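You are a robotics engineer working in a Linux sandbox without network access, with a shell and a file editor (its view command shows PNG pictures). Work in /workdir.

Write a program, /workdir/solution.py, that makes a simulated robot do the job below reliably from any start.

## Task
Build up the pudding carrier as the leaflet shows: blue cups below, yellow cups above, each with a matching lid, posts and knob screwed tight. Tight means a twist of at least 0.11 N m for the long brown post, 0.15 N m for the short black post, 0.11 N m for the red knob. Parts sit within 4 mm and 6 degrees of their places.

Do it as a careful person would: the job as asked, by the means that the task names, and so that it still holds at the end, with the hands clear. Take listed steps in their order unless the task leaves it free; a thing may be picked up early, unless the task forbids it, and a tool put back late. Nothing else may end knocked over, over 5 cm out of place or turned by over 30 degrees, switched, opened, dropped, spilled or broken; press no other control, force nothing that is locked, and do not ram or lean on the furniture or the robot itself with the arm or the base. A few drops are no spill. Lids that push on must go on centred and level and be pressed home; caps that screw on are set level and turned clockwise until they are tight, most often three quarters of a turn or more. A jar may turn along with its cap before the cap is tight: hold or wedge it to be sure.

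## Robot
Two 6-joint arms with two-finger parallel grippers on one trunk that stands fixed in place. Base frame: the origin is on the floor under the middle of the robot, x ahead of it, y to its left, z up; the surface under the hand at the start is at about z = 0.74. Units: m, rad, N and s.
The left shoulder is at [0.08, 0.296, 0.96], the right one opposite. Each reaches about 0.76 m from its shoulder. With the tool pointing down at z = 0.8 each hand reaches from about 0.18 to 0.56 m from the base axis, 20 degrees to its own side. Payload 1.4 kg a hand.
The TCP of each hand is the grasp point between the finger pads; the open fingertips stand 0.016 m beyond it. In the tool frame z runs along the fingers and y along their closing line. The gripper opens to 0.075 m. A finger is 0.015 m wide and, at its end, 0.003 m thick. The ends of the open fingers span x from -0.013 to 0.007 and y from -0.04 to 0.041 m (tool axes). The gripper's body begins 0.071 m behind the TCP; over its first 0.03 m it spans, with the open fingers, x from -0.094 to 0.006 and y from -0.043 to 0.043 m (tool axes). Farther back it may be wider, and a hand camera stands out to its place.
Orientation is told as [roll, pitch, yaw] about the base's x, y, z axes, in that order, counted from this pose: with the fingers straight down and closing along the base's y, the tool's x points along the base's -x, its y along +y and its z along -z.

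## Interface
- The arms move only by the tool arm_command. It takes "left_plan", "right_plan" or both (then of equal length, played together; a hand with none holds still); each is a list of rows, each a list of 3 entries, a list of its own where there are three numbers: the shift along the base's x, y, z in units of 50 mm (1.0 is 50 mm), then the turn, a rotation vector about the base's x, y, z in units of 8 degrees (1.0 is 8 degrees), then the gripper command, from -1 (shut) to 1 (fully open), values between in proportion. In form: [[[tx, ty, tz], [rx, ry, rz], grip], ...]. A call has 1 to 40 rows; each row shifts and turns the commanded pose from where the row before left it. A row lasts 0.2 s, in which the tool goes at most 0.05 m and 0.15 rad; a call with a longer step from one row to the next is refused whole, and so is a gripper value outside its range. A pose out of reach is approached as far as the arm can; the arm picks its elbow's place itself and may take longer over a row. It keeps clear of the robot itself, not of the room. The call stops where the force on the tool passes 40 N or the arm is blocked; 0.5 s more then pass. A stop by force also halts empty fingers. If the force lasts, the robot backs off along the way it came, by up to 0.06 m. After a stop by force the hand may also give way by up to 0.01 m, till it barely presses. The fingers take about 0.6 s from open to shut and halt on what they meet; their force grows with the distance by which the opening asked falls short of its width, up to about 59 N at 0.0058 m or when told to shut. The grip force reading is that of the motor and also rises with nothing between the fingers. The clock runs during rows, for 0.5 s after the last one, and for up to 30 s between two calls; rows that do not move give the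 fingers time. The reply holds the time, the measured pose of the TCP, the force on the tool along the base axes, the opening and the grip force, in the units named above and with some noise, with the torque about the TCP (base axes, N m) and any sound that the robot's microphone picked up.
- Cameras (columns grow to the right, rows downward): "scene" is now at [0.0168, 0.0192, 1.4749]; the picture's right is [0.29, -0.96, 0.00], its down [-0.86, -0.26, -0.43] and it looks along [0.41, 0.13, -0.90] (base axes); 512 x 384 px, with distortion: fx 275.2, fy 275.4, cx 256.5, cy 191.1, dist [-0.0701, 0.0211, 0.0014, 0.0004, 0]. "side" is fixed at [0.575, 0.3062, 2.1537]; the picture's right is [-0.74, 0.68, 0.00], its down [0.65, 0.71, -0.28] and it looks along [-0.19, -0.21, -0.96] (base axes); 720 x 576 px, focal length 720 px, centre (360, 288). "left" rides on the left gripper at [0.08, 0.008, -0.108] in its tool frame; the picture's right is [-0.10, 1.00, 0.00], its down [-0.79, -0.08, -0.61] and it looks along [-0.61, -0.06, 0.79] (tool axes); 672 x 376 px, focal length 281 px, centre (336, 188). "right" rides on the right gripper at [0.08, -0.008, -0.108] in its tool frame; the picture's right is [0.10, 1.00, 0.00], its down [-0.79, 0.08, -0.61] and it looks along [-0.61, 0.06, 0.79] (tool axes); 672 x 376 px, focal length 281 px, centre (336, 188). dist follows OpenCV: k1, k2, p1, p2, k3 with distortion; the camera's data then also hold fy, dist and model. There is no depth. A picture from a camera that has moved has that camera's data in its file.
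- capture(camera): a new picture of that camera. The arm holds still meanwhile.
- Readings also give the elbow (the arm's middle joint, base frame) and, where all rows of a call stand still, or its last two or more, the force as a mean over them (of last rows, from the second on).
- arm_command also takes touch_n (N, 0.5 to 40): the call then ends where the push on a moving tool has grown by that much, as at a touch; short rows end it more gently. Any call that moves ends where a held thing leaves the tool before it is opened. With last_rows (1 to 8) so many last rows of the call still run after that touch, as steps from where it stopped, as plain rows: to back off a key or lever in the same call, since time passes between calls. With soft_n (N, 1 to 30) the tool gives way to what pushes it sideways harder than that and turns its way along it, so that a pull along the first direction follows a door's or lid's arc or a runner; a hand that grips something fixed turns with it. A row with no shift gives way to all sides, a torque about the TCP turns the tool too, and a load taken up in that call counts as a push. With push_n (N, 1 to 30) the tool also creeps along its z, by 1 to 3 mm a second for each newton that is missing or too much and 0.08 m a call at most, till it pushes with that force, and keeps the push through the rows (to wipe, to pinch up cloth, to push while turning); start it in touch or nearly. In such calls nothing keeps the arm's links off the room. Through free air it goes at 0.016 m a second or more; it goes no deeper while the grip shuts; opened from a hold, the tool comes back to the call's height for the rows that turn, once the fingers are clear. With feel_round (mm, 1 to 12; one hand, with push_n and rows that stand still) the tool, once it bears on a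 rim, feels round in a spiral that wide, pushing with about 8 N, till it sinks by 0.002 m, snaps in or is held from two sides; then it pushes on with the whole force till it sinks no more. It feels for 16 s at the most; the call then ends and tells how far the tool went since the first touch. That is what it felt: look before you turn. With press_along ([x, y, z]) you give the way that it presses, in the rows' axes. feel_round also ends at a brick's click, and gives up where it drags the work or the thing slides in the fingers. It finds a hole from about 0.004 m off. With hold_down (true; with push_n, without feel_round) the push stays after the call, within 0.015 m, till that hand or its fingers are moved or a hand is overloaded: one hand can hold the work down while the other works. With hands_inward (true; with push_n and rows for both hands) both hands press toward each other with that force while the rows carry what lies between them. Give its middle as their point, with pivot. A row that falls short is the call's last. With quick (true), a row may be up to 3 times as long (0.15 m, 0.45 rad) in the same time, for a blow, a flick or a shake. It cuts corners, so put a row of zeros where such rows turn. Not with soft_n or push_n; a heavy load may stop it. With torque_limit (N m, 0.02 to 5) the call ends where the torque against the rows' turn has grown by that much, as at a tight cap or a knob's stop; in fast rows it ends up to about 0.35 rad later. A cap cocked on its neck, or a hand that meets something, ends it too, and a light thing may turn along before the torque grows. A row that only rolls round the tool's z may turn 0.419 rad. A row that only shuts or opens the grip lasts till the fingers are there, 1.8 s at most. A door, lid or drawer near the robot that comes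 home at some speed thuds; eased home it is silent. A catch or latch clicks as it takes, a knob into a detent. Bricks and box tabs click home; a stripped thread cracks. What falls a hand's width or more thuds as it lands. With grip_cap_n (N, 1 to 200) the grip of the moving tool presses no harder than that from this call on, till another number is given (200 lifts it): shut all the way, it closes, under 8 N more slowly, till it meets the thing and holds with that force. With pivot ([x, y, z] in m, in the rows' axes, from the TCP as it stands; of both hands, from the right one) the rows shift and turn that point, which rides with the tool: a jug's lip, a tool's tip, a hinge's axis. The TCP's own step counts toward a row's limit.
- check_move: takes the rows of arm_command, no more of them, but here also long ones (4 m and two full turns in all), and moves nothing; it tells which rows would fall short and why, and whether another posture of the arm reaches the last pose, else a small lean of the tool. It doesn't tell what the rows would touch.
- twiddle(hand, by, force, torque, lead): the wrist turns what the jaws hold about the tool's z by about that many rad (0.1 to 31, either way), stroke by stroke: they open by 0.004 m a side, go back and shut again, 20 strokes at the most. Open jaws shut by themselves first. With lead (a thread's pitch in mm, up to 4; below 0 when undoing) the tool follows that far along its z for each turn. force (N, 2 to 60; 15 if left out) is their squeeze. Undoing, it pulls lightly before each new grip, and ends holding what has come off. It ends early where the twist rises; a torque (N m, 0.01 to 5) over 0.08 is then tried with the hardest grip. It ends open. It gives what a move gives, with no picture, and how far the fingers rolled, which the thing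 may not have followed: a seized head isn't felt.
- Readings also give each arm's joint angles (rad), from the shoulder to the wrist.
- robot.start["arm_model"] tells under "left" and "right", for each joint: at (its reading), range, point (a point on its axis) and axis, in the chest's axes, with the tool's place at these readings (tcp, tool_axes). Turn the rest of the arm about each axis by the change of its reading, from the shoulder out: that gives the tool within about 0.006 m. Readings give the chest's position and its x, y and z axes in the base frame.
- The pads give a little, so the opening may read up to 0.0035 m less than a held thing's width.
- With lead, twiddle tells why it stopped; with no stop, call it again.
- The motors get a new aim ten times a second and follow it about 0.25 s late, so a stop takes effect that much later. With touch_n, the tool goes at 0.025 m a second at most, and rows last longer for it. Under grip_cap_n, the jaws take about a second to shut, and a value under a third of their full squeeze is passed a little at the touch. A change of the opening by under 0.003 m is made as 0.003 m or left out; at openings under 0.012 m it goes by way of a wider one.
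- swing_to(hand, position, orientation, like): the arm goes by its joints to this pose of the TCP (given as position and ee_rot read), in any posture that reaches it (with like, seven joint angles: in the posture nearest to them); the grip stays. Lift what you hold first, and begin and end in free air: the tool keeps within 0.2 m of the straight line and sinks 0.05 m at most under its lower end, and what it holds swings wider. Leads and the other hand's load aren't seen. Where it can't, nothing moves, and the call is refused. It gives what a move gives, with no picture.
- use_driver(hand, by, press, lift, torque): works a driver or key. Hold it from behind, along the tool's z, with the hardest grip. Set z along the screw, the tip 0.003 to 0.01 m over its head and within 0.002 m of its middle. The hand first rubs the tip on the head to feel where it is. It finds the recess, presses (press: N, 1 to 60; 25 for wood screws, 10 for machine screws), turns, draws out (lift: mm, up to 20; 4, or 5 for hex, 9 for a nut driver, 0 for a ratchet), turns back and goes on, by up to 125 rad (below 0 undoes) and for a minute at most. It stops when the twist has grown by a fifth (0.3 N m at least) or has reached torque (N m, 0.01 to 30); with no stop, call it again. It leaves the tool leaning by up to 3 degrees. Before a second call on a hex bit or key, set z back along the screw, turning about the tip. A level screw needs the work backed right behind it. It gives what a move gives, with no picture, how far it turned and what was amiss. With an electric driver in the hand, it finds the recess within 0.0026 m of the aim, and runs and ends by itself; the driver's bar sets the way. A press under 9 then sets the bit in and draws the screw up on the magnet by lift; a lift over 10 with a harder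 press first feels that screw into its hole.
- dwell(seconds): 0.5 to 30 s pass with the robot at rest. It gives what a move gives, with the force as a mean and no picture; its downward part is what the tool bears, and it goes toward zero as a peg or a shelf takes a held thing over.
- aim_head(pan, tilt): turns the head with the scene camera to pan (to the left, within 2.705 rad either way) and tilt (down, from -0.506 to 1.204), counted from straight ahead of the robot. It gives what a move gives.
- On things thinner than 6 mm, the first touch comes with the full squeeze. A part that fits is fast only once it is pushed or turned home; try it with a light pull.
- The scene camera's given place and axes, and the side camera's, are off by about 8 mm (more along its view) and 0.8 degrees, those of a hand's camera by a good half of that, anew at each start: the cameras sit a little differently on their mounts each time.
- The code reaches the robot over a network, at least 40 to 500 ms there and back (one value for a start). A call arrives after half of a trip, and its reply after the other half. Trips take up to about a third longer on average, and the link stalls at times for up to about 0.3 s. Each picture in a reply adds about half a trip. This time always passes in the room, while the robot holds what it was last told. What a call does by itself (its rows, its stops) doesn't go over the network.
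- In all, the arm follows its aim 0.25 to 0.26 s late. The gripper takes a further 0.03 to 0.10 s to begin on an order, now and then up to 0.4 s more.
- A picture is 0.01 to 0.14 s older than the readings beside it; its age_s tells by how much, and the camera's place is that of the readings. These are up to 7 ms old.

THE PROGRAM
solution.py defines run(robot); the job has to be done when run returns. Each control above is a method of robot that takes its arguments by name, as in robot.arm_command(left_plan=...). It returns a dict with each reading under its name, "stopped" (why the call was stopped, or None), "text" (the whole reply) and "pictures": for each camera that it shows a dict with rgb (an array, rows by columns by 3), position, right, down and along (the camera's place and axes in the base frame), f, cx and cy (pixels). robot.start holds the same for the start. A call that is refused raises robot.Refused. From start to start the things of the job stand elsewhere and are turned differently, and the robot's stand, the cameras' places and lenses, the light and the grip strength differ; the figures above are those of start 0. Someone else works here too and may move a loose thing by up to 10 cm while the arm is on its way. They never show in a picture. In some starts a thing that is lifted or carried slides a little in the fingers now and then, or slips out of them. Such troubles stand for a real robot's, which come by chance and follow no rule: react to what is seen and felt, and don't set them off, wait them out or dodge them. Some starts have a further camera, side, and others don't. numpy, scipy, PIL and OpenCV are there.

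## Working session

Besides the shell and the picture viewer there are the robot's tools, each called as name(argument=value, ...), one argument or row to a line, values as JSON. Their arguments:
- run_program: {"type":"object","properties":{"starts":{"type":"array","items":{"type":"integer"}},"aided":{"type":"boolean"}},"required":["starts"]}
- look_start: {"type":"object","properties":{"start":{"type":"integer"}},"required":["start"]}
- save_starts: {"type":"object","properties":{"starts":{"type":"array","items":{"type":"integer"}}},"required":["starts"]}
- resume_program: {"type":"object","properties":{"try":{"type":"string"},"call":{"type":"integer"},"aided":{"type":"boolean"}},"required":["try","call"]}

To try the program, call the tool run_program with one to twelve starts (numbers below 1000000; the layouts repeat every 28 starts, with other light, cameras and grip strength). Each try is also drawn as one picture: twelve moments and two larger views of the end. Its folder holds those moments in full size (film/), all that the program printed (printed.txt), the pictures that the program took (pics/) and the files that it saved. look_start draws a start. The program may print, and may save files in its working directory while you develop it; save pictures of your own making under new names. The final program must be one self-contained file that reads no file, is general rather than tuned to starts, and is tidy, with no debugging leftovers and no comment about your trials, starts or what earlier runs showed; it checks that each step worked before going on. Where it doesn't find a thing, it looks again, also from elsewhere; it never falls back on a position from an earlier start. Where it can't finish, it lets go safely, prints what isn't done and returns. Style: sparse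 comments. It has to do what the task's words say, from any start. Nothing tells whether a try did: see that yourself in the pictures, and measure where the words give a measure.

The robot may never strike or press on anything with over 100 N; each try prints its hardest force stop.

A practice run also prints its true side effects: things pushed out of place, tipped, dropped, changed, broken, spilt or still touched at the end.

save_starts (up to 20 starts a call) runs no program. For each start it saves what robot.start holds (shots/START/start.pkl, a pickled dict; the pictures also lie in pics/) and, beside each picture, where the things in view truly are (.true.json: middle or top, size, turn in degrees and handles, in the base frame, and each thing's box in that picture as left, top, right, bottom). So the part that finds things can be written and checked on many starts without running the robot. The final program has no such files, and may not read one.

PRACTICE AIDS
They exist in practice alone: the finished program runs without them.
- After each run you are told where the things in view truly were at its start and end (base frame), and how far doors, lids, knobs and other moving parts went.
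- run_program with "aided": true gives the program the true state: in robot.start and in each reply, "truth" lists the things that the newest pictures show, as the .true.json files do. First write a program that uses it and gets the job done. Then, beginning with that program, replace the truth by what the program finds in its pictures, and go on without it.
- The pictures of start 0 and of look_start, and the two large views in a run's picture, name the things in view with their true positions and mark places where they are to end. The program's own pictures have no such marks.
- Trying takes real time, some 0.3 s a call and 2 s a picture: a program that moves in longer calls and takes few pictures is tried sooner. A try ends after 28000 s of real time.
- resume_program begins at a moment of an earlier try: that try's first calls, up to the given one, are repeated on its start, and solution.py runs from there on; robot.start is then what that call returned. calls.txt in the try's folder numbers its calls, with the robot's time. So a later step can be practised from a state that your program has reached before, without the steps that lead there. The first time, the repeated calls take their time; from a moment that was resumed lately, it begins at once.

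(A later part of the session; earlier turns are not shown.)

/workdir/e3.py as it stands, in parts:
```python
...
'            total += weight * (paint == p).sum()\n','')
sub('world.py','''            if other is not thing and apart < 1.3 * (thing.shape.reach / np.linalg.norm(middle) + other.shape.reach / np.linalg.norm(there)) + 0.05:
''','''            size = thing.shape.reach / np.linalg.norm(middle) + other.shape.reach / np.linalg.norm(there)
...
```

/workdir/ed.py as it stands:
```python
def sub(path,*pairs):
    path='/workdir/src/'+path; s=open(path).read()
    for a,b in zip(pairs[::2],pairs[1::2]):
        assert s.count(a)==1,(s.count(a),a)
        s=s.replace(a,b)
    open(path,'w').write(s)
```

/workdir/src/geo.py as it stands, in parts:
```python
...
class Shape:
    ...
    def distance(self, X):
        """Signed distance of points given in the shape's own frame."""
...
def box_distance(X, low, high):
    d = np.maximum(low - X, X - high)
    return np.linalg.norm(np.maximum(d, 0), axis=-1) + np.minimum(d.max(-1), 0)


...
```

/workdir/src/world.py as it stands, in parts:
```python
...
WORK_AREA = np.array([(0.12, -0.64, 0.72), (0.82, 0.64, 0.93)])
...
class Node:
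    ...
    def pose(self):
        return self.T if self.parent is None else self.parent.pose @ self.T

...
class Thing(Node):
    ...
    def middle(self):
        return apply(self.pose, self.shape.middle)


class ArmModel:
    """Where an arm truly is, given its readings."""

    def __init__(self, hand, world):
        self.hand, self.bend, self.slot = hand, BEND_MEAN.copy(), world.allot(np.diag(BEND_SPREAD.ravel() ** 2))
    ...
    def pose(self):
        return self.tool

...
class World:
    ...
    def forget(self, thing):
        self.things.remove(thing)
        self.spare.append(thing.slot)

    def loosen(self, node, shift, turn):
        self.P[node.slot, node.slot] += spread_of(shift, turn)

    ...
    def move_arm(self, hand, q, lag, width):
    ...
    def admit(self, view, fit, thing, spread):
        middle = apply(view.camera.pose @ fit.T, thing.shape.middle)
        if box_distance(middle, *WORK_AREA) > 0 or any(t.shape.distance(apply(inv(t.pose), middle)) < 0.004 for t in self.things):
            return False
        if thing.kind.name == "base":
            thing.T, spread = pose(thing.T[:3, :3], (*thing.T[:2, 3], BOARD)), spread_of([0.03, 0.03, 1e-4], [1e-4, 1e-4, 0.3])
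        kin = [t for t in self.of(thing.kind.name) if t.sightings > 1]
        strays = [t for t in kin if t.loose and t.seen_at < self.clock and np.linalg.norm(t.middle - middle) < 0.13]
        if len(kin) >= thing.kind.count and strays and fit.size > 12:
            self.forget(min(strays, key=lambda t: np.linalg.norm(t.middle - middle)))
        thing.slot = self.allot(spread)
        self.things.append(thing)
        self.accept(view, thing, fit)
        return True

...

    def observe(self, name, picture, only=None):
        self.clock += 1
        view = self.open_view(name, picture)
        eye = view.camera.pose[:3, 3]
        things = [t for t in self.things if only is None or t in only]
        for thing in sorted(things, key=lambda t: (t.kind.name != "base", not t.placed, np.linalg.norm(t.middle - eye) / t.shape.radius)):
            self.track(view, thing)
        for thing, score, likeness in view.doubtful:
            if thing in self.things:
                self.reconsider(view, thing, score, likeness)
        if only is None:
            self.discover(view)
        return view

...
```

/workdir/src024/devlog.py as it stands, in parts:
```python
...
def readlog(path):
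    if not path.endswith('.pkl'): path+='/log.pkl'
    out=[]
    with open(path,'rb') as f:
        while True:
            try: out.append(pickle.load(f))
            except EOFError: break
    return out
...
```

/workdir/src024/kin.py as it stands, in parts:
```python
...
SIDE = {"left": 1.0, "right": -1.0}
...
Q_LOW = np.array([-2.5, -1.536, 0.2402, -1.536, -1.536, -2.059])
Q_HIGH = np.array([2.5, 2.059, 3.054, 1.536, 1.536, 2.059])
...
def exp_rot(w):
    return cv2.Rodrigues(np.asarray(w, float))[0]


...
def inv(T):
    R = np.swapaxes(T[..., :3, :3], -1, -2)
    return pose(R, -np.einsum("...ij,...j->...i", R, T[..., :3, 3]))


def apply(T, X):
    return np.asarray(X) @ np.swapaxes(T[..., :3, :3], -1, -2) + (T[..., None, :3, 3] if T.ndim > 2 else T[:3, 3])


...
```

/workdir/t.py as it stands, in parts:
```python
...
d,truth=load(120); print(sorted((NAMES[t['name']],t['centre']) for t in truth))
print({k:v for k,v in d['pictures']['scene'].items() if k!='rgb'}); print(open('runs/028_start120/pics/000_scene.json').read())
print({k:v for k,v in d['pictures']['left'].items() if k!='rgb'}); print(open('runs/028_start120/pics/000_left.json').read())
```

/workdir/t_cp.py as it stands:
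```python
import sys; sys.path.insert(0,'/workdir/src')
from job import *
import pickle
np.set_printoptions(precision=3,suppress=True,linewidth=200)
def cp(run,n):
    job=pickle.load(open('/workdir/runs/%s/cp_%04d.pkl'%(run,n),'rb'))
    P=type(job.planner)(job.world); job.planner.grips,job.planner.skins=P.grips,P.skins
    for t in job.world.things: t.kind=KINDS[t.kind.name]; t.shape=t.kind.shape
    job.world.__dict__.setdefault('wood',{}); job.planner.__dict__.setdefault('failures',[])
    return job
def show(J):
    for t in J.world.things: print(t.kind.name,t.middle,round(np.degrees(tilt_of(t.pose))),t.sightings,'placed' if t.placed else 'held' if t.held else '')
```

```bash
cd /workdir && export OMP_NUM_THREADS=1 OPENBLAS_NUM_THREADS=1; python - <<'E'
from ed import sub
sub('world.py','''        if box_distance(middle, *WORK_AREA) > 0 or any(t.shape.distance(apply(inv(t.pose), middle)) < 0.004 for t in self.things):
''','''        if box_distance(middle, *WORK_AREA) > 0 or any(t.covers(middle) for t in self.things):
''','''        return apply(self.pose, self.shape.middle)


class ArmModel''','''        return apply(self.pose, self.shape.middle)

    def covers(self, point):
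        return self.shape.distance(apply(inv(self.pose), point)) < 0.004


class ArmModel''','''        eye = view.camera.pose[:3, 3]
        things =''','''        eye = view.camera.pose[:3, 3]
        self.weed()
        things =''','''    def observe(self, name, picture, only=None):''','''    def weed(self):
        """Forgets a thing that has only been glimpsed, if a better known one turns out to be in the same place."""
        for thing in [t for t in self.things if t.loose and t.sightings < 2]:
            if any(other.sightings > thing.sightings and other.covers(thing.middle) for other in self.things):
                self.forget(thing)

    def observe(self, name, picture, only=None):''')
E
cat > t_fz.py <<'E'
# fuzz: observe real pictures with things scattered round and inside the camera
from t_cp import *; from devlog import *; import traceback, warnings, collections
warnings.simplefilter('error')
run,n,seed=sys.argv[1],int(sys.argv[2]),int(sys.argv[3])
L=[r for r in readlog('runs/'+run) if r[0]=='capture']; rng=np.random.default_rng(seed); errs=collections.Counter()
for it in range(int(sys.argv[4])):
    J=cp(run,n); W=J.world
    c,p=next(iter(L[rng.integers(len(L))][2]['pictures'].items())); p=pic(p)
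    if c not in SIDE and rng.random()<.7: continue
    if rng.random()<.1: p['rgb']=np.zeros_like(p['rgb'])+rng.integers(0,255,3).astype(np.uint8)
    h=c if c in SIDE else 'left'
    if rng.random()<.5: W.move_arm(h,rng.uniform(Q_LOW,Q_HIGH),np.zeros(6),rng.uniform(0,.075))
    cam=W.arms[h].camera.pose
    for t in W.things:
        if rng.random()<.4:
            T=cam@pose(exp_rot(rng.normal(size=3)*1.5),rng.normal(size=3)*rng.choice([.02,.06])+(0,0,.03))
            t.T=T if t.parent is None else inv(t.parent.pose)@T
            if rng.random()<.5: W.loosen(t,.01,.2)
            if rng.random()<.3: t.sightings=0
    try: W.observe(c,p)
    except Exception as e:
        tb=traceback.extract_tb(e.__traceback__); key=' < '.join('%s:%d'%(f.name,f.lineno) for f in tb[:0:-1] if '/src/' in f.filename)+' '+repr(e)[:90]
        if not errs[key]: print(it,key,flush=True)
        errs[key]+=1
print(errs.values())
E
ls runs/027_start104/cp* | head -20; (timeout 500 python t_fz.py 027_start104 $(ls runs/027_start104/cp* | sed -n 5p | sed 's/.*cp_0*//; s/.pkl//') 1 200 > o1.txt 2>&1 &); timeout 500 python t_fz.py 027_start106 $(ls runs/027_start106/cp* | sed -n 12p | sed 's/.*cp_0*//; s/.pkl//') 2 200; sleep 20; cat o1.txt
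```

```text
runs/027_start104/cp_0087.pkl
runs/027_start104/cp_0117.pkl
runs/027_start104/cp_0248.pkl
runs/027_start104/cp_0269.pkl
runs/027_start104/cp_0287.pkl
runs/027_start104/cp_0307.pkl
runs/027_start104/cp_0328.pkl
runs/027_start104/cp_0346.pkl
runs/027_start104/cp_0365.pkl
runs/027_start104/cp_0371.pkl
runs/027_start104/cp_0398.pkl
runs/027_start104/cp_0420.pkl
runs/027_start104/cp_0440.pkl
runs/027_start104/cp_0462.pkl
runs/027_start104/cp_0482.pkl
runs/027_start104/cp_0502.pkl
runs/027_start104/cp_0523.pkl
runs/027_start104/cp_0528.pkl
runs/027_start104/cp_0578.pkl
runs/027_start104/cp_0709.pkl
dict_values([])
Exception ignored in: <_io.FileIO name='/workdir/runs/027_start104/cp_0287.pkl' mode='rb' closefd=True>
Traceback (most recent call last):
  File "/workdir/t_cp.py", line 6, in cp
    job=pickle.load(open('/workdir/runs/%s/cp_%04d.pkl'%(run,n),'rb'))
ResourceWarning: unclosed file <_io.BufferedReader name='/workdir/runs/027_start104/cp_0287.pkl'>
Exception ignored in: <_io.FileIO name='/workdir/runs/027_start104/cp_0287.pkl' mode='rb' closefd=True>
Traceback (most recent call last):
  File "/workdir/t_cp.py", line 6, in cp
    job=pickle.load(open('/workdir/runs/%s/cp_%04d.pkl'%(run,n),'rb'))
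ResourceWarning: unclosed file <_io.BufferedReader name='/workdir/runs/027_start104/cp_0287.pkl'>
Exception ignored in: <_io.FileIO name='/workdir/runs/027_start104/cp_0287.pkl' mode='rb' closefd=True>
Traceback (most recent call last):
  File "/workdir/t_cp.py", line 6, in cp
    job=pickle.load(open('/workdir/runs/%s/cp_%04d.pkl'%(run,n),'rb'))
ResourceWarning: unclosed file <_io.BufferedReader name='/workdir/runs/027_start104/cp_0287.pkl'>
Exception ignored in: <_io.FileIO name='/workdir/runs/027_start104/cp_0287.pkl' mode='rb' closefd=True>
Traceback (most recent call last):
  File "/workdir/t_cp.py", line 6, in cp
    job=pickle.load(open('/workdir/runs/%s/cp_%04d.pkl'%(run,n),'rb'))
ResourceWarning: unclosed file <_io.BufferedReader name='/workdir/runs/027_start104/cp_0287.pkl'>
Exception ignored in: <_io.FileIO name='/workdir/runs/027_start104/cp_0287.pkl' mode='rb' closefd=True>
Traceback (most recent call last):
  File "/workdir/t_cp.py", line 6, in cp
    job=pickle.load(open('/workdir/runs/%s/cp_%04d.pkl'%(run,n),'rb'))
ResourceWarning: unclosed file <_io.BufferedReader name='/workdir/runs/027_start104/cp_0287.pkl'>
Exception ignored in: <_io.FileIO name='/workdir/runs/027_start104/cp_0287.pkl' mode='rb' closefd=True>
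Traceback (most recent call last):
  File "/workdir/t_cp.py", line 6, in cp
    job=pickle.load(open('/workdir/runs/%s/cp_%04d.pkl'%(run,n),'rb'))
ResourceWarning: unclosed file <_io.BufferedReader name='/workdir/runs/027_start104/cp_0287.pkl'>
Exception ignored in: <_io.FileIO name='/workdir/runs/027_start104/cp_0287.pkl' mode='rb' closefd=True>
Traceback (most recent call last):
  File "/workdir/t_cp.py", line 6, in cp
    job=pickle.load(open('/workdir/runs/%s/cp_%04d.pkl'%(run,n),'rb'))
ResourceWarning: unclosed file <_io.BufferedReader name='/workdir/runs/027_start104/cp_0287.pkl'>
Exception ignored in: <_io.FileIO name='/workdir/runs/027_start104/cp_0287.pkl' mode='rb' closefd=True>
Traceback (most recent call last):
  File "/workdir/t_cp.py", line 6, in cp
    job=pickle.load(open('/workdir/runs/%s/cp_%04d.pkl'%(run,n),'rb'))
ResourceWarning: unclosed file <_io.BufferedReader name='/workdir/runs/027_start104/cp_0287.pkl'>
Exception ignored in: <_io.FileIO name='/workdir/runs/027_start104/cp_0287.pkl' mode='rb' closefd=True>
Traceback (most recent call last):
  File "/workdir/t_cp.py", line 6, in cp
    job=pickle.load(open('/workdir/runs/%s/cp_%04d.pkl'%(run,n),'rb'))
ResourceWarning: unclosed file <_io.BufferedReader name='/workdir/runs/027_start104/cp_0287.pkl'>
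Exception ignored in: <_io.FileIO name='/workdir/runs/027_start104/cp_0287.pkl' mode='rb' closefd=True>
Traceback (most recent call last):
  File "/workdir/t_cp.py", line 6, in cp
    job=pickle.load(open('/workdir/runs/%s/cp_%04d.pkl'%(run,n),'rb'))
ResourceWarning: unclosed file <_io.BufferedReader name='/workdir/runs/027_start104/cp_0287.pkl'>
Exception ignored in: <_io.FileIO name='/workdir/runs/027_start104/cp_0287.pkl' mode='rb' closefd=True>
Traceback (most recent call last):
  File "/workdir/t_cp.py", line 6, in cp
    job=pickle.load(open('/workdir/runs/%s/cp_%04d.pkl'%(run,n),'rb'))
ResourceWarning: unclosed file <_io.BufferedReader name='/workdir/runs/027_start104/cp_0287.pkl'>
Exception ignored in: <_io.FileIO name='/workdir/runs/027_start104/cp_0287.pkl' mode='rb' closefd=True>
Traceback (most recent call last):
  File "/workdir/t_cp.py", line 6, in cp
    job=pickle.load(open('/workdir/runs/%s/cp_%04d.pkl'%(run,n),'rb'))
ResourceWarning: unclosed file <_io.BufferedReader name='/workdir/runs/027_start104/cp_0287.pkl'>
Exception ignored in: <_io.FileIO name='/workdir/runs/027_start104/cp_0287.pkl' mode='rb' closefd=True>
Traceback (most recent call last):
  File "/workdir/t_cp.py", line 6, in cp
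    job=pickle.load(open('/workdir/runs/%s/cp_%04d.pkl'%(run,n),'rb'))
ResourceWarning: unclosed file <_io.BufferedReader name='/workdir/runs/027_start104/cp_0287.pkl'>
Exception ignored in: <_io.FileIO name='/workdir/runs/027_start104/cp_0287.pkl' mode='rb' closefd=True>
Traceback (most recent call last):
  File "/workdir/t_cp.py", line 6, in cp
    job=pickle.load(open('/workdir/runs/%s/cp_%04d.pkl'%(run,n),'rb'))
ResourceWarning: unclosed file <_io.BufferedReader name='/workdir/runs/027_start104/cp_0287.pkl'>
Exception ignored in: <_io.FileIO name='/workdir/runs/027_start104/cp_0287.pkl' mode='rb' closefd=True>
Traceback (most recent call last):
  File "/workdir/t_cp.py", line 6, in cp
    job=pickle.load(open('/workdir/runs/%s/cp_%04d.pkl'%(run,n),'rb'))
ResourceWarning: unclosed file <_io.BufferedReader name='/workdir/runs/027_start104/cp_0287.pkl'>
Exception ignored in: <_io.FileIO name='/workdir/runs/027_start104/cp_0287.pkl' mode='rb' closefd=True>
Traceback (most recent call last):
  File "/workdir/t_cp.py", line 6, in cp
    job=pickle.load(open('/workdir/runs/%s/cp_%04d.pkl'%(run,n),'rb'))
ResourceWarning: unclosed file <_io.BufferedReader name='/workdir/runs/027_start104/cp_0287.pkl'>
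Exception ignored in: <_io.FileIO name='/workdir/runs/027_start104/cp_0287.pkl' mode='rb' closefd=True>
Traceback (most recent call last):
  File "/workdir/t_cp.py", line 6, in cp
    job=pickle.load(open('/workdir/runs/%s/cp_%04d.pkl'%(run,n),'rb'))
ResourceWarning: unclosed file <_io.BufferedReader name='/workdir/runs/027_start104/cp_0287.pkl'>
Exception ignored in: <_io.FileIO name='/workdir/runs/027_start104/cp_0287.pkl' mode='rb' closefd=True>
Traceback (most recent call last):
  File "/workdir/t_cp.py", line 6, in cp
    job=pickle.load(open('/workdir/runs/%s/cp_%04d.pkl'%(run,n),'rb'))
ResourceWarning: unclosed file <_io.BufferedReader name='/workdir/runs/027_start104/cp_0287.pkl'>
Exception ignored in: <_io.FileIO name='/workdir/runs/027_start104/cp_0287.pkl' mode='rb' closefd=True>
Traceback (most recent call last):
  File "/workdir/t_cp.py", line 6, in cp
    job=pickle.load(open('/workdir/runs/%s/cp_%04d.pkl'%(run,n),'rb'))
ResourceWarning: unclosed file <_io.BufferedReader name='/workdir/runs/027_start104/cp_0287.pkl'>
Exception ignored in: <_io.FileIO name='/workdir/runs/027_start104/cp_0287.pkl' mode='rb' closefd=True>
Traceback (most recent call last):
  File "/workdir/t_cp.py", line 6, in cp
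    job=pickle.load(open('/workdir/runs/%s/cp_%04d.pkl'%(run,n),'rb'))
ResourceWarning: unclosed file <_io.BufferedReader name='/workdir/runs/027_start104/cp_0287.pkl'>
Exception ignored in: <_io.FileIO name='/workdir/runs/027_start104/cp_0287.pkl' mode='rb' closefd=True>
Traceback (most recent call last):
  File "/workdir/t_cp.py", line 6, in cp
    job=pickle.load(open('/workdir/runs/%s/cp_%04d.pkl'%(run,n),'rb'))
ResourceWarning: unclosed file <_io.BufferedReader name='/workdir/runs/027_start104/cp_0287.pkl'>
Exception ignored in: <_io.FileIO name='/workdir/runs/027_start104/cp_0287.pkl' mode='rb' closefd=True>
Traceback (most recent call last):
  File "/workdir/t_cp.py", line 6, in cp
    job=pickle.load(open('/workdir/runs/%s/cp_%04d.pkl'%(run,n),'rb'))
ResourceWarning: unclosed file <_io.BufferedReader name='/workdir/runs/027_start104/cp_0287.pkl'>
Exception ignored in: <_io.FileIO name='/workdir/runs/027_start104/cp_0287.pkl' mode='rb' closefd=True>
Traceback (most recent call last):
  File "/workdir/t_cp.py", line 6, in cp
    job=pickle.load(open('/workdir/runs/%s/cp_%04d.pkl'%(run,n),'rb'))
ResourceWarning: unclosed file <_io.BufferedReader name='/workdir/runs/027_start104/cp_0287.pkl'>
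Exception ignored in: <_io.FileIO name='/workdir/runs/027_start104/cp_0287.pkl' mode='rb' closefd=True>
Traceback (most recent call last):
  File "/workdir/t_cp.py", line 6, in cp
    job=pickle.load(open('/workdir/runs/%s/cp_%04d.pkl'%(run,n),'rb'))
ResourceWarning: unclosed file <_io.BufferedReader name='/workdir/runs/027_start104/cp_0287.pkl'>
Exception ignored in: <_io.FileIO name='/workdir/runs/027_start104/cp_0287.pkl' mode='rb' closefd=True>
Traceback (most recent call last):
  File "/workdir/t_cp.py", line 6, in cp
    job=pickle.load(open('/workdir/runs/%s/cp_%04d.pkl'%(run,n),'rb'))
ResourceWarning: unclosed file <_io.BufferedReader name='/workdir/runs/027_start104/cp_0287.pkl'>
Exception ignored in: <_io.FileIO name='/workdir/runs/027_start104/cp_0287.pkl' mode='rb' closefd=True>
Traceback (most recent call last):
  File "/workdir/t_cp.py", line 6, in cp
    job=pickle.load(open('/workdir/runs/%s/cp_%04d.pkl'%(run,n),'rb'))
ResourceWarning: unclosed file <_io.BufferedReader name='/workdir/runs/027_start104/cp_0287.pkl'>
Exception ignored in: <_io.FileIO name='/workdir/runs/027_start104/cp_0287.pkl' mode='rb' closefd=True>
Traceback (most recent call last):
  File "/workdir/t_cp.py", line 6, in cp
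    job=pickle.load(open('/workdir/runs/%s/cp_%04d.pkl'%(run,n),'rb'))
ResourceWarning: unclosed file <_io.BufferedReader name='/workdir/runs/027_start104/cp_0287.pkl'>
Exception ignored in: <_io.FileIO name='/workdir/runs/027_start104/cp_0287.pkl' mode='rb' closefd=True>
Traceback (most recent call last):
  File "/workdir/t_cp.py", line 6, in cp
    job=pickle.load(open('/workdir/runs/%s/cp_%04d.pkl'%(run,n),'rb'))
ResourceWarning: unclosed file <_io.BufferedReader name='/workdir/runs/027_start104/cp_0287.pkl'>
Exception ignored in: <_io.FileIO name='/workdir/runs/027_start104/cp_0287.pkl' mode='rb' closefd=True>
Traceback (most recent call last):
  File "/workdir/t_cp.py", line 6, in cp
    job=pickle.load(open('/workdir/runs/%s/cp_%04d.pkl'%(run,n),'rb'))
ResourceWarning: unclosed file <_io.BufferedReader name='/workdir/runs/027_start104/cp_0287.pkl'>
Exception ignored in: <_io.FileIO name='/workdir/runs/027_start104/cp_0287.pkl' mode='rb' closefd=True>
Traceback (most recent call last):
  File "/workdir/t_cp.py", line 6, in cp
    job=pickle.load(open('/workdir/runs/%s/cp_%04d.pkl'%(run,n),'rb'))
ResourceWarning: unclosed file <_io.BufferedReader name='/workdir/runs/027_start104/cp_0287.pkl'>
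Exception ignored in: <_io.FileIO name='/workdir/runs/027_start104/cp_0287.pkl' mode='rb' closefd=True>
Traceback (most recent call last):
  File "/workdir/t_cp.py", line 6, in cp
< truncated lines 175-861 >
...er name='/workdir/runs/027_start104/cp_0287.pkl'>
Exception ignored in: <_io.FileIO name='/workdir/runs/027_start104/cp_0287.pkl' mode='rb' closefd=True>
Traceback (most recent call last):
  File "/workdir/t_cp.py", line 6, in cp
    job=pickle.load(open('/workdir/runs/%s/cp_%04d.pkl'%(run,n),'rb'))
ResourceWarning: unclosed file <_io.BufferedReader name='/workdir/runs/027_start104/cp_0287.pkl'>
Exception ignored in: <_io.FileIO name='/workdir/runs/027_start104/cp_0287.pkl' mode='rb' closefd=True>
Traceback (most recent call last):
  File "/workdir/t_cp.py", line 6, in cp
    job=pickle.load(open('/workdir/runs/%s/cp_%04d.pkl'%(run,n),'rb'))
ResourceWarning: unclosed file <_io.BufferedReader name='/workdir/runs/027_start104/cp_0287.pkl'>
Exception ignored in: <_io.FileIO name='/workdir/runs/027_start104/cp_0287.pkl' mode='rb' closefd=True>
Traceback (most recent call last):
  File "/workdir/t_cp.py", line 6, in cp
    job=pickle.load(open('/workdir/runs/%s/cp_%04d.pkl'%(run,n),'rb'))
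ResourceWarning: unclosed file <_io.BufferedReader name='/workdir/runs/027_start104/cp_0287.pkl'>
Exception ignored in: <_io.FileIO name='/workdir/runs/027_start104/cp_0287.pkl' mode='rb' closefd=True>
Traceback (most recent call last):
  File "/workdir/t_cp.py", line 6, in cp
    job=pickle.load(open('/workdir/runs/%s/cp_%04d.pkl'%(run,n),'rb'))
ResourceWarning: unclosed file <_io.BufferedReader name='/workdir/runs/027_start104/cp_0287.pkl'>
Exception ignored in: <_io.FileIO name='/workdir/runs/027_start104/cp_0287.pkl' mode='rb' closefd=True>
Traceback (most recent call last):
  File "/workdir/t_cp.py", line 6, in cp
    job=pickle.load(open('/workdir/runs/%s/cp_%04d.pkl'%(run,n),'rb'))
ResourceWarning: unclosed file <_io.BufferedReader name='/workdir/runs/027_start104/cp_0287.pkl'>
Exception ignored in: <_io.FileIO name='/workdir/runs/027_start104/cp_0287.pkl' mode='rb' closefd=True>
Traceback (most recent call last):
  File "/workdir/t_cp.py", line 6, in cp
    job=pickle.load(open('/workdir/runs/%s/cp_%04d.pkl'%(run,n),'rb'))
ResourceWarning: unclosed file <_io.BufferedReader name='/workdir/runs/027_start104/cp_0287.pkl'>
Exception ignored in: <_io.FileIO name='/workdir/runs/027_start104/cp_0287.pkl' mode='rb' closefd=True>
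Traceback (most recent call last):
  File "/workdir/t_cp.py", line 6, in cp
    job=pickle.load(open('/workdir/runs/%s/cp_%04d.pkl'%(run,n),'rb'))
ResourceWarning: unclosed file <_io.BufferedReader name='/workdir/runs/027_start104/cp_0287.pkl'>
Exception ignored in: <_io.FileIO name='/workdir/runs/027_start104/cp_0287.pkl' mode='rb' closefd=True>
Traceback (most recent call last):
  File "/workdir/t_cp.py", line 6, in cp
    job=pickle.load(open('/workdir/runs/%s/cp_%04d.pkl'%(run,n),'rb'))
ResourceWarning: unclosed file <_io.BufferedReader name='/workdir/runs/027_start104/cp_0287.pkl'>
Exception ignored in: <_io.FileIO name='/workdir/runs/027_start104/cp_0287.pkl' mode='rb' closefd=True>
Traceback (most recent call last):
  File "/workdir/t_cp.py", line 6, in cp
    job=pickle.load(open('/workdir/runs/%s/cp_%04d.pkl'%(run,n),'rb'))
ResourceWarning: unclosed file <_io.BufferedReader name='/workdir/runs/027_start104/cp_0287.pkl'>
Exception ignored in: <_io.FileIO name='/workdir/runs/027_start104/cp_0287.pkl' mode='rb' closefd=True>
Traceback (most recent call last):
  File "/workdir/t_cp.py", line 6, in cp
    job=pickle.load(open('/workdir/runs/%s/cp_%04d.pkl'%(run,n),'rb'))
ResourceWarning: unclosed file <_io.BufferedReader name='/workdir/runs/027_start104/cp_0287.pkl'>
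Exception ignored in: <_io.FileIO name='/workdir/runs/027_start104/cp_0287.pkl' mode='rb' closefd=True>
Traceback (most recent call last):
  File "/workdir/t_cp.py", line 6, in cp
    job=pickle.load(open('/workdir/runs/%s/cp_%04d.pkl'%(run,n),'rb'))
ResourceWarning: unclosed file <_io.BufferedReader name='/workdir/runs/027_start104/cp_0287.pkl'>
Exception ignored in: <_io.FileIO name='/workdir/runs/027_start104/cp_0287.pkl' mode='rb' closefd=True>
Traceback (most recent call last):
  File "/workdir/t_cp.py", line 6, in cp
    job=pickle.load(open('/workdir/runs/%s/cp_%04d.pkl'%(run,n),'rb'))
ResourceWarning: unclosed file <_io.BufferedReader name='/workdir/runs/027_start104/cp_0287.pkl'>
Exception ignored in: <_io.FileIO name='/workdir/runs/027_start104/cp_0287.pkl' mode='rb' closefd=True>
Traceback (most recent call last):
  File "/workdir/t_cp.py", line 6, in cp
    job=pickle.load(open('/workdir/runs/%s/cp_%04d.pkl'%(run,n),'rb'))
ResourceWarning: unclosed file <_io.BufferedReader name='/workdir/runs/027_start104/cp_0287.pkl'>
Exception ignored in: <_io.FileIO name='/workdir/runs/027_start104/cp_0287.pkl' mode='rb' closefd=True>
Traceback (most recent call last):
  File "/workdir/t_cp.py", line 6, in cp
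    job=pickle.load(open('/workdir/runs/%s/cp_%04d.pkl'%(run,n),'rb'))
ResourceWarning: unclosed file <_io.BufferedReader name='/workdir/runs/027_start104/cp_0287.pkl'>
Exception ignored in: <_io.FileIO name='/workdir/runs/027_start104/cp_0287.pkl' mode='rb' closefd=True>
Traceback (most recent call last):
  File "/workdir/t_cp.py", line 6, in cp
    job=pickle.load(open('/workdir/runs/%s/cp_%04d.pkl'%(run,n),'rb'))
ResourceWarning: unclosed file <_io.BufferedReader name='/workdir/runs/027_start104/cp_0287.pkl'>
Exception ignored in: <_io.FileIO name='/workdir/runs/027_start104/cp_0287.pkl' mode='rb' closefd=True>
Traceback (most recent call last):
  File "/workdir/t_cp.py", line 6, in cp
    job=pickle.load(open('/workdir/runs/%s/cp_%04d.pkl'%(run,n),'rb'))
ResourceWarning: unclosed file <_io.BufferedReader name='/workdir/runs/027_start104/cp_0287.pkl'>
Exception ignored in: <_io.FileIO name='/workdir/runs/027_start104/cp_0287.pkl' mode='rb' closefd=True>
Traceback (most recent call last):
  File "/workdir/t_cp.py", line 6, in cp
    job=pickle.load(open('/workdir/runs/%s/cp_%04d.pkl'%(run,n),'rb'))
ResourceWarning: unclosed file <_io.BufferedReader name='/workdir/runs/027_start104/cp_0287.pkl'>
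Exception ignored in: <_io.FileIO name='/workdir/runs/027_start104/cp_0287.pkl' mode='rb' closefd=True>
Traceback (most recent call last):
  File "/workdir/t_cp.py", line 6, in cp
    job=pickle.load(open('/workdir/runs/%s/cp_%04d.pkl'%(run,n),'rb'))
ResourceWarning: unclosed file <_io.BufferedReader name='/workdir/runs/027_start104/cp_0287.pkl'>
Exception ignored in: <_io.FileIO name='/workdir/runs/027_start104/cp_0287.pkl' mode='rb' closefd=True>
Traceback (most recent call last):
  File "/workdir/t_cp.py", line 6, in cp
    job=pickle.load(open('/workdir/runs/%s/cp_%04d.pkl'%(run,n),'rb'))
ResourceWarning: unclosed file <_io.BufferedReader name='/workdir/runs/027_start104/cp_0287.pkl'>
Exception ignored in: <_io.FileIO name='/workdir/runs/027_start104/cp_0287.pkl' mode='rb' closefd=True>
Traceback (most recent call last):
  File "/workdir/t_cp.py", line 6, in cp
    job=pickle.load(open('/workdir/runs/%s/cp_%04d.pkl'%(run,n),'rb'))
ResourceWarning: unclosed file <_io.BufferedReader name='/workdir/runs/027_start104/cp_0287.pkl'>
Exception ignored in: <_io.FileIO name='/workdir/runs/027_start104/cp_0287.pkl' mode='rb' closefd=True>
Traceback (most recent call last):
  File "/workdir/t_cp.py", line 6, in cp
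    job=pickle.load(open('/workdir/runs/%s/cp_%04d.pkl'%(run,n),'rb'))
ResourceWarning: unclosed file <_io.BufferedReader name='/workdir/runs/027_start104/cp_0287.pkl'>
Exception ignored in: <_io.FileIO name='/workdir/runs/027_start104/cp_0287.pkl' mode='rb' closefd=True>
Traceback (most recent call last):
  File "/workdir/t_cp.py", line 6, in cp
    job=pickle.load(open('/workdir/runs/%s/cp_%04d.pkl'%(run,n),'rb'))
ResourceWarning: unclosed file <_io.BufferedReader name='/workdir/runs/027_start104/cp_0287.pkl'>
Exception ignored in: <_io.FileIO name='/workdir/runs/027_start104/cp_0287.pkl' mode='rb' closefd=True>
Traceback (most recent call last):
  File "/workdir/t_cp.py", line 6, in cp
    job=pickle.load(open('/workdir/runs/%s/cp_%04d.pkl'%(run,n),'rb'))
ResourceWarning: unclosed file <_io.BufferedReader name='/workdir/runs/027_start104/cp_0287.pkl'>
Exception ignored in: <_io.FileIO name='/workdir/runs/027_start104/cp_0287.pkl' mode='rb' closefd=True>
Traceback (most recent call last):
  File "/workdir/t_cp.py", line 6, in cp
    job=pickle.load(open('/workdir/runs/%s/cp_%04d.pkl'%(run,n),'rb'))
ResourceWarning: unclosed file <_io.BufferedReader name='/workdir/runs/027_start104/cp_0287.pkl'>
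Exception ignored in: <_io.FileIO name='/workdir/runs/027_start104/cp_0287.pkl' mode='rb' closefd=True>
Traceback (most recent call last):
  File "/workdir/t_cp.py", line 6, in cp
    job=pickle.load(open('/workdir/runs/%s/cp_%04d.pkl'%(run,n),'rb'))
ResourceWarning: unclosed file <_io.BufferedReader name='/workdir/runs/027_start104/cp_0287.pkl'>
Exception ignored in: <_io.FileIO name='/workdir/runs/027_start104/cp_0287.pkl' mode='rb' closefd=True>
Traceback (most recent call last):
  File "/workdir/t_cp.py", line 6, in cp
    job=pickle.load(open('/workdir/runs/%s/cp_%04d.pkl'%(run,n),'rb'))
ResourceWarning: unclosed file <_io.BufferedReader name='/workdir/runs/027_start104/cp_0287.pkl'>
Exception ignored in: <_io.FileIO name='/workdir/runs/027_start104/cp_0287.pkl' mode='rb' closefd=True>
Traceback (most recent call last):
  File "/workdir/t_cp.py", line 6, in cp
    job=pickle.load(open('/workdir/runs/%s/cp_%04d.pkl'%(run,n),'rb'))
ResourceWarning: unclosed file <_io.BufferedReader name='/workdir/runs/027_start104/cp_0287.pkl'>
Exception ignored in: <_io.FileIO name='/workdir/runs/027_start104/cp_0287.pkl' mode='rb' closefd=True>
Traceback (most recent call last):
  File "/workdir/t_cp.py", line 6, in cp
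    job=pickle.load(open('/workdir/runs/%s/cp_%04d.pkl'%(run,n),'rb'))
ResourceWarning: unclosed file <_io.BufferedReader name='/workdir/runs/027_start104/cp_0287.pkl'>
Exception ignored in: <_io.FileIO name='/workdir/runs/027_start104/cp_0287.pkl' mode='rb' closefd=True>
Traceback (most recent call last):
  File "/workdir/t_cp.py", line 6, in cp
    job=pickle.load(open('/workdir/runs/%s/cp_%04d.pkl'%(run,n),'rb'))
ResourceWarning: unclosed file <_io.BufferedReader name='/workdir/runs/027_start104/cp_0287.pkl'>
Exception ignored in: <_io.FileIO name='/workdir/runs/027_start104/cp_0287.pkl' mode='rb' closefd=True>
Traceback (most recent call last):
  File "/workdir/t_cp.py", line 6, in cp
    job=pickle.load(open('/workdir/runs/%s/cp_%04d.pkl'%(run,n),'rb'))
ResourceWarning: unclosed file <_io.BufferedReader name='/workdir/runs/027_start104/cp_0287.pkl'>
Exception ignored in: <_io.FileIO name='/workdir/runs/027_start104/cp_0287.pkl' mode='rb' closefd=True>
Traceback (most recent call last):
  File "/workdir/t_cp.py", line 6, in cp
    job=pickle.load(open('/workdir/runs/%s/cp_%04d.pkl'%(run,n),'rb'))
ResourceWarning: unclosed file <_io.BufferedReader name='/workdir/runs/027_start104/cp_0287.pkl'>
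Exception ignored in: <_io.FileIO name='/workdir/runs/027_start104/cp_0287.pkl' mode='rb' closefd=True>
Traceback (most recent call last):
  File "/workdir/t_cp.py", line 6, in cp
    job=pickle.load(open('/workdir/runs/%s/cp_%04d.pkl'%(run,n),'rb'))
ResourceWarning: unclosed file <_io.BufferedReader name='/workdir/runs/027_start104/cp_0287.pkl'>
dict_values([])Exception ignored in: <_io.FileIO name='/workdir/runs/027_start106/cp_0430.pkl' mode='rb' closefd=True>
Traceback (most recent call last):
  File "/workdir/t_cp.py", line 6, in cp
    job=pickle.load(open('/workdir/runs/%s/cp_%04d.pkl'%(run,n),'rb'))
ResourceWarning: unclosed file <_io.BufferedReader name='/workdir/runs/027_start106/cp_0430.pkl'>
Exception ignored in: <_io.FileIO name='/workdir/runs/027_start106/cp_0430.pkl' mode='rb' closefd=True>
Traceback (most recent call last):
  File "/workdir/t_cp.py", line 6, in cp
    job=pickle.load(open('/workdir/runs/%s/cp_%04d.pkl'%(run,n),'rb'))
ResourceWarning: unclosed file <_io.BufferedReader name='/workdir/runs/027_start106/cp_0430.pkl'>
Exception ignored in: <_io.FileIO name='/workdir/runs/027_start106/cp_0430.pkl' mode='rb' closefd=True>
Traceback (most recent call last):
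  File "/workdir/t_cp.py", line 6, in cp
    job=pickle.load(open('/workdir/runs/%s/cp_%04d.pkl'%(run,n),'rb'))
ResourceWarning: unclosed file <_io.BufferedReader name='/workdir/runs/027_start106/cp_0430.pkl'>
Exception ignored in: <_io.FileIO name='/workdir/runs/027_start106/cp_0430.pkl' mode='rb' closefd=True>
Traceback (most recent call last):
  File "/workdir/t_cp.py", line 6, in cp
    job=pickle.load(open('/workdir/runs/%s/cp_%04d.pkl'%(run,n),'rb'))
ResourceWarning: unclosed file <_io.BufferedReader name='/workdir/runs/027_start106/cp_0430.pkl'>
Exception ignored in: <_io.FileIO name='/workdir/runs/027_start106/cp_0430.pkl' mode='rb' closefd=True>
Traceback (most recent call last):
  File "/workdir/t_cp.py", line 6, in cp
    job=pickle.load(open('/workdir/runs/%s/cp_%04d.pkl'%(run,n),'rb'))
ResourceWarning: unclosed file <_io.BufferedReader name='/workdir/runs/027_start106/cp_0430.pkl'>
Exception ignored in: <_io.FileIO name='/workdir/runs/027_start106/cp_0430.pkl' mode='rb' closefd=True>
Traceback (most recent call last):
  File "/workdir/t_cp.py", line 6, in cp
    job=pickle.load(open('/workdir/runs/%s/cp_%04d.pkl'%(run,n),'rb'))
ResourceWarning: unclosed file <_io.BufferedReader name='/workdir/runs/027_start106/cp_0430.pkl'>
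Exception ignored in: <_io.FileIO name='/workdir/runs/027_start106/cp_0430.pkl' mode='rb' closefd=True>
Traceback (most recent call last):
  File "/workdir/t_cp.py", line 6, in cp
    job=pickle.load(open('/workdir/runs/%s/cp_%04d.pkl'%(run,n),'rb'))
ResourceWarning: unclosed file <_io.BufferedReader name='/workdir/runs/027_start106/cp_0430.pkl'>
Exception ignored in: <_io.FileIO name='/workdir/runs/027_start106/cp_0430.pkl' mode='rb' closefd=True>
Traceback (most recent call last):
  File "/workdir/t_cp.py", line 6, in cp
    job=pickle.load(open('/workdir/runs/%s/cp_%04d.pkl'%(run,n),'rb'))
ResourceWarning: unclosed file <_io.BufferedReader name='/workdir/runs/027_start106/cp_0430.pkl'>
Exception ignored in: <_io.FileIO name='/workdir/runs/027_start106/cp_0430.pkl' mode='rb' closefd=True>
Traceback (most recent call last):
  File "/workdir/t_cp.py", line 6, in cp
    job=pickle.load(open('/workdir/runs/%s/cp_%04d.pkl'%(run,n),'rb'))
ResourceWarning: unclosed file <_io.BufferedReader name='/workdir/runs/027_start106/cp_0430.pkl'>
Exception ignored in: <_io.FileIO name='/workdir/runs/027_start106/cp_0430.pkl' mode='rb' closefd=True>
Traceback (most recent call last):
  File "/workdir/t_cp.py", line 6, in cp
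    job=pickle.load(open('/workdir/runs/%s/cp_%04d.pkl'%(run,n),'rb'))
ResourceWarning: unclosed file <_io.BufferedReader name='/workdir/runs/027_start106/cp_0430.pkl'>
Exception ignored in: <_io.FileIO name='/workdir/runs/027_start106/cp_0430.pkl' mode='rb' closefd=True>
Traceback (most recent call last):
  File "/workdir/t_cp.py", line 6, in cp
    job=pickle.load(open('/workdir/runs/%s/cp_%04d.pkl'%(run,n),'rb'))
ResourceWarning: unclosed file <_io.BufferedReader name='/workdir/runs/027_start106/cp_0430.pkl'>
< truncated lines 56-948 >
...p
    job=pickle.load(open('/workdir/runs/%s/cp_%04d.pkl'%(run,n),'rb'))
ResourceWarning: unclosed file <_io.BufferedReader name='/workdir/runs/027_start106/cp_0430.pkl'>
Exception ignored in: <_io.FileIO name='/workdir/runs/027_start106/cp_0430.pkl' mode='rb' closefd=True>
Traceback (most recent call last):
  File "/workdir/t_cp.py", line 6, in cp
    job=pickle.load(open('/workdir/runs/%s/cp_%04d.pkl'%(run,n),'rb'))
ResourceWarning: unclosed file <_io.BufferedReader name='/workdir/runs/027_start106/cp_0430.pkl'>
Exception ignored in: <_io.FileIO name='/workdir/runs/027_start106/cp_0430.pkl' mode='rb' closefd=True>
Traceback (most recent call last):
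  File "/workdir/t_cp.py", line 6, in cp
    job=pickle.load(open('/workdir/runs/%s/cp_%04d.pkl'%(run,n),'rb'))
ResourceWarning: unclosed file <_io.BufferedReader name='/workdir/runs/027_start106/cp_0430.pkl'>
Exception ignored in: <_io.FileIO name='/workdir/runs/027_start106/cp_0430.pkl' mode='rb' closefd=True>
Traceback (most recent call last):
  File "/workdir/t_cp.py", line 6, in cp
    job=pickle.load(open('/workdir/runs/%s/cp_%04d.pkl'%(run,n),'rb'))
ResourceWarning: unclosed file <_io.BufferedReader name='/workdir/runs/027_start106/cp_0430.pkl'>
Exception ignored in: <_io.FileIO name='/workdir/runs/027_start106/cp_0430.pkl' mode='rb' closefd=True>
Traceback (most recent call last):
  File "/workdir/t_cp.py", line 6, in cp
    job=pickle.load(open('/workdir/runs/%s/cp_%04d.pkl'%(run,n),'rb'))
ResourceWarning: unclosed file <_io.BufferedReader name='/workdir/runs/027_start106/cp_0430.pkl'>
Exception ignored in: <_io.FileIO name='/workdir/runs/027_start106/cp_0430.pkl' mode='rb' closefd=True>
Traceback (most recent call last):
  File "/workdir/t_cp.py", line 6, in cp
    job=pickle.load(open('/workdir/runs/%s/cp_%04d.pkl'%(run,n),'rb'))
ResourceWarning: unclosed file <_io.BufferedReader name='/workdir/runs/027_start106/cp_0430.pkl'>
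Exception ignored in: <_io.FileIO name='/workdir/runs/027_start106/cp_0430.pkl' mode='rb' closefd=True>
Traceback (most recent call last):
  File "/workdir/t_cp.py", line 6, in cp
    job=pickle.load(open('/workdir/runs/%s/cp_%04d.pkl'%(run,n),'rb'))
ResourceWarning: unclosed file <_io.BufferedReader name='/workdir/runs/027_start106/cp_0430.pkl'>
Exception ignored in: <_io.FileIO name='/workdir/runs/027_start106/cp_0430.pkl' mode='rb' closefd=True>
Traceback (most recent call last):
  File "/workdir/t_cp.py", line 6, in cp
    job=pickle.load(open('/workdir/runs/%s/cp_%04d.pkl'%(run,n),'rb'))
ResourceWarning: unclosed file <_io.BufferedReader name='/workdir/runs/027_start106/cp_0430.pkl'>
Exception ignored in: <_io.FileIO name='/workdir/runs/027_start106/cp_0430.pkl' mode='rb' closefd=True>
Traceback (most recent call last):
  File "/workdir/t_cp.py", line 6, in cp
    job=pickle.load(open('/workdir/runs/%s/cp_%04d.pkl'%(run,n),'rb'))
ResourceWarning: unclosed file <_io.BufferedReader name='/workdir/runs/027_start106/cp_0430.pkl'>
Exception ignored in: <_io.FileIO name='/workdir/runs/027_start106/cp_0430.pkl' mode='rb' closefd=True>
Traceback (most recent call last):
  File "/workdir/t_cp.py", line 6, in cp
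    job=pickle.load(open('/workdir/runs/%s/cp_%04d.pkl'%(run,n),'rb'))
ResourceWarning: unclosed file <_io.BufferedReader name='/workdir/runs/027_start106/cp_0430.pkl'>
Exception ignored in: <_io.FileIO name='/workdir/runs/027_start106/cp_0430.pkl' mode='rb' closefd=True>
Traceback (most recent call last):
  File "/workdir/t_cp.py", line 6, in cp
    job=pickle.load(open('/workdir/runs/%s/cp_%04d.pkl'%(run,n),'rb'))
ResourceWarning: unclosed file <_io.BufferedReader name='/workdir/runs/027_start106/cp_0430.pkl'>
```

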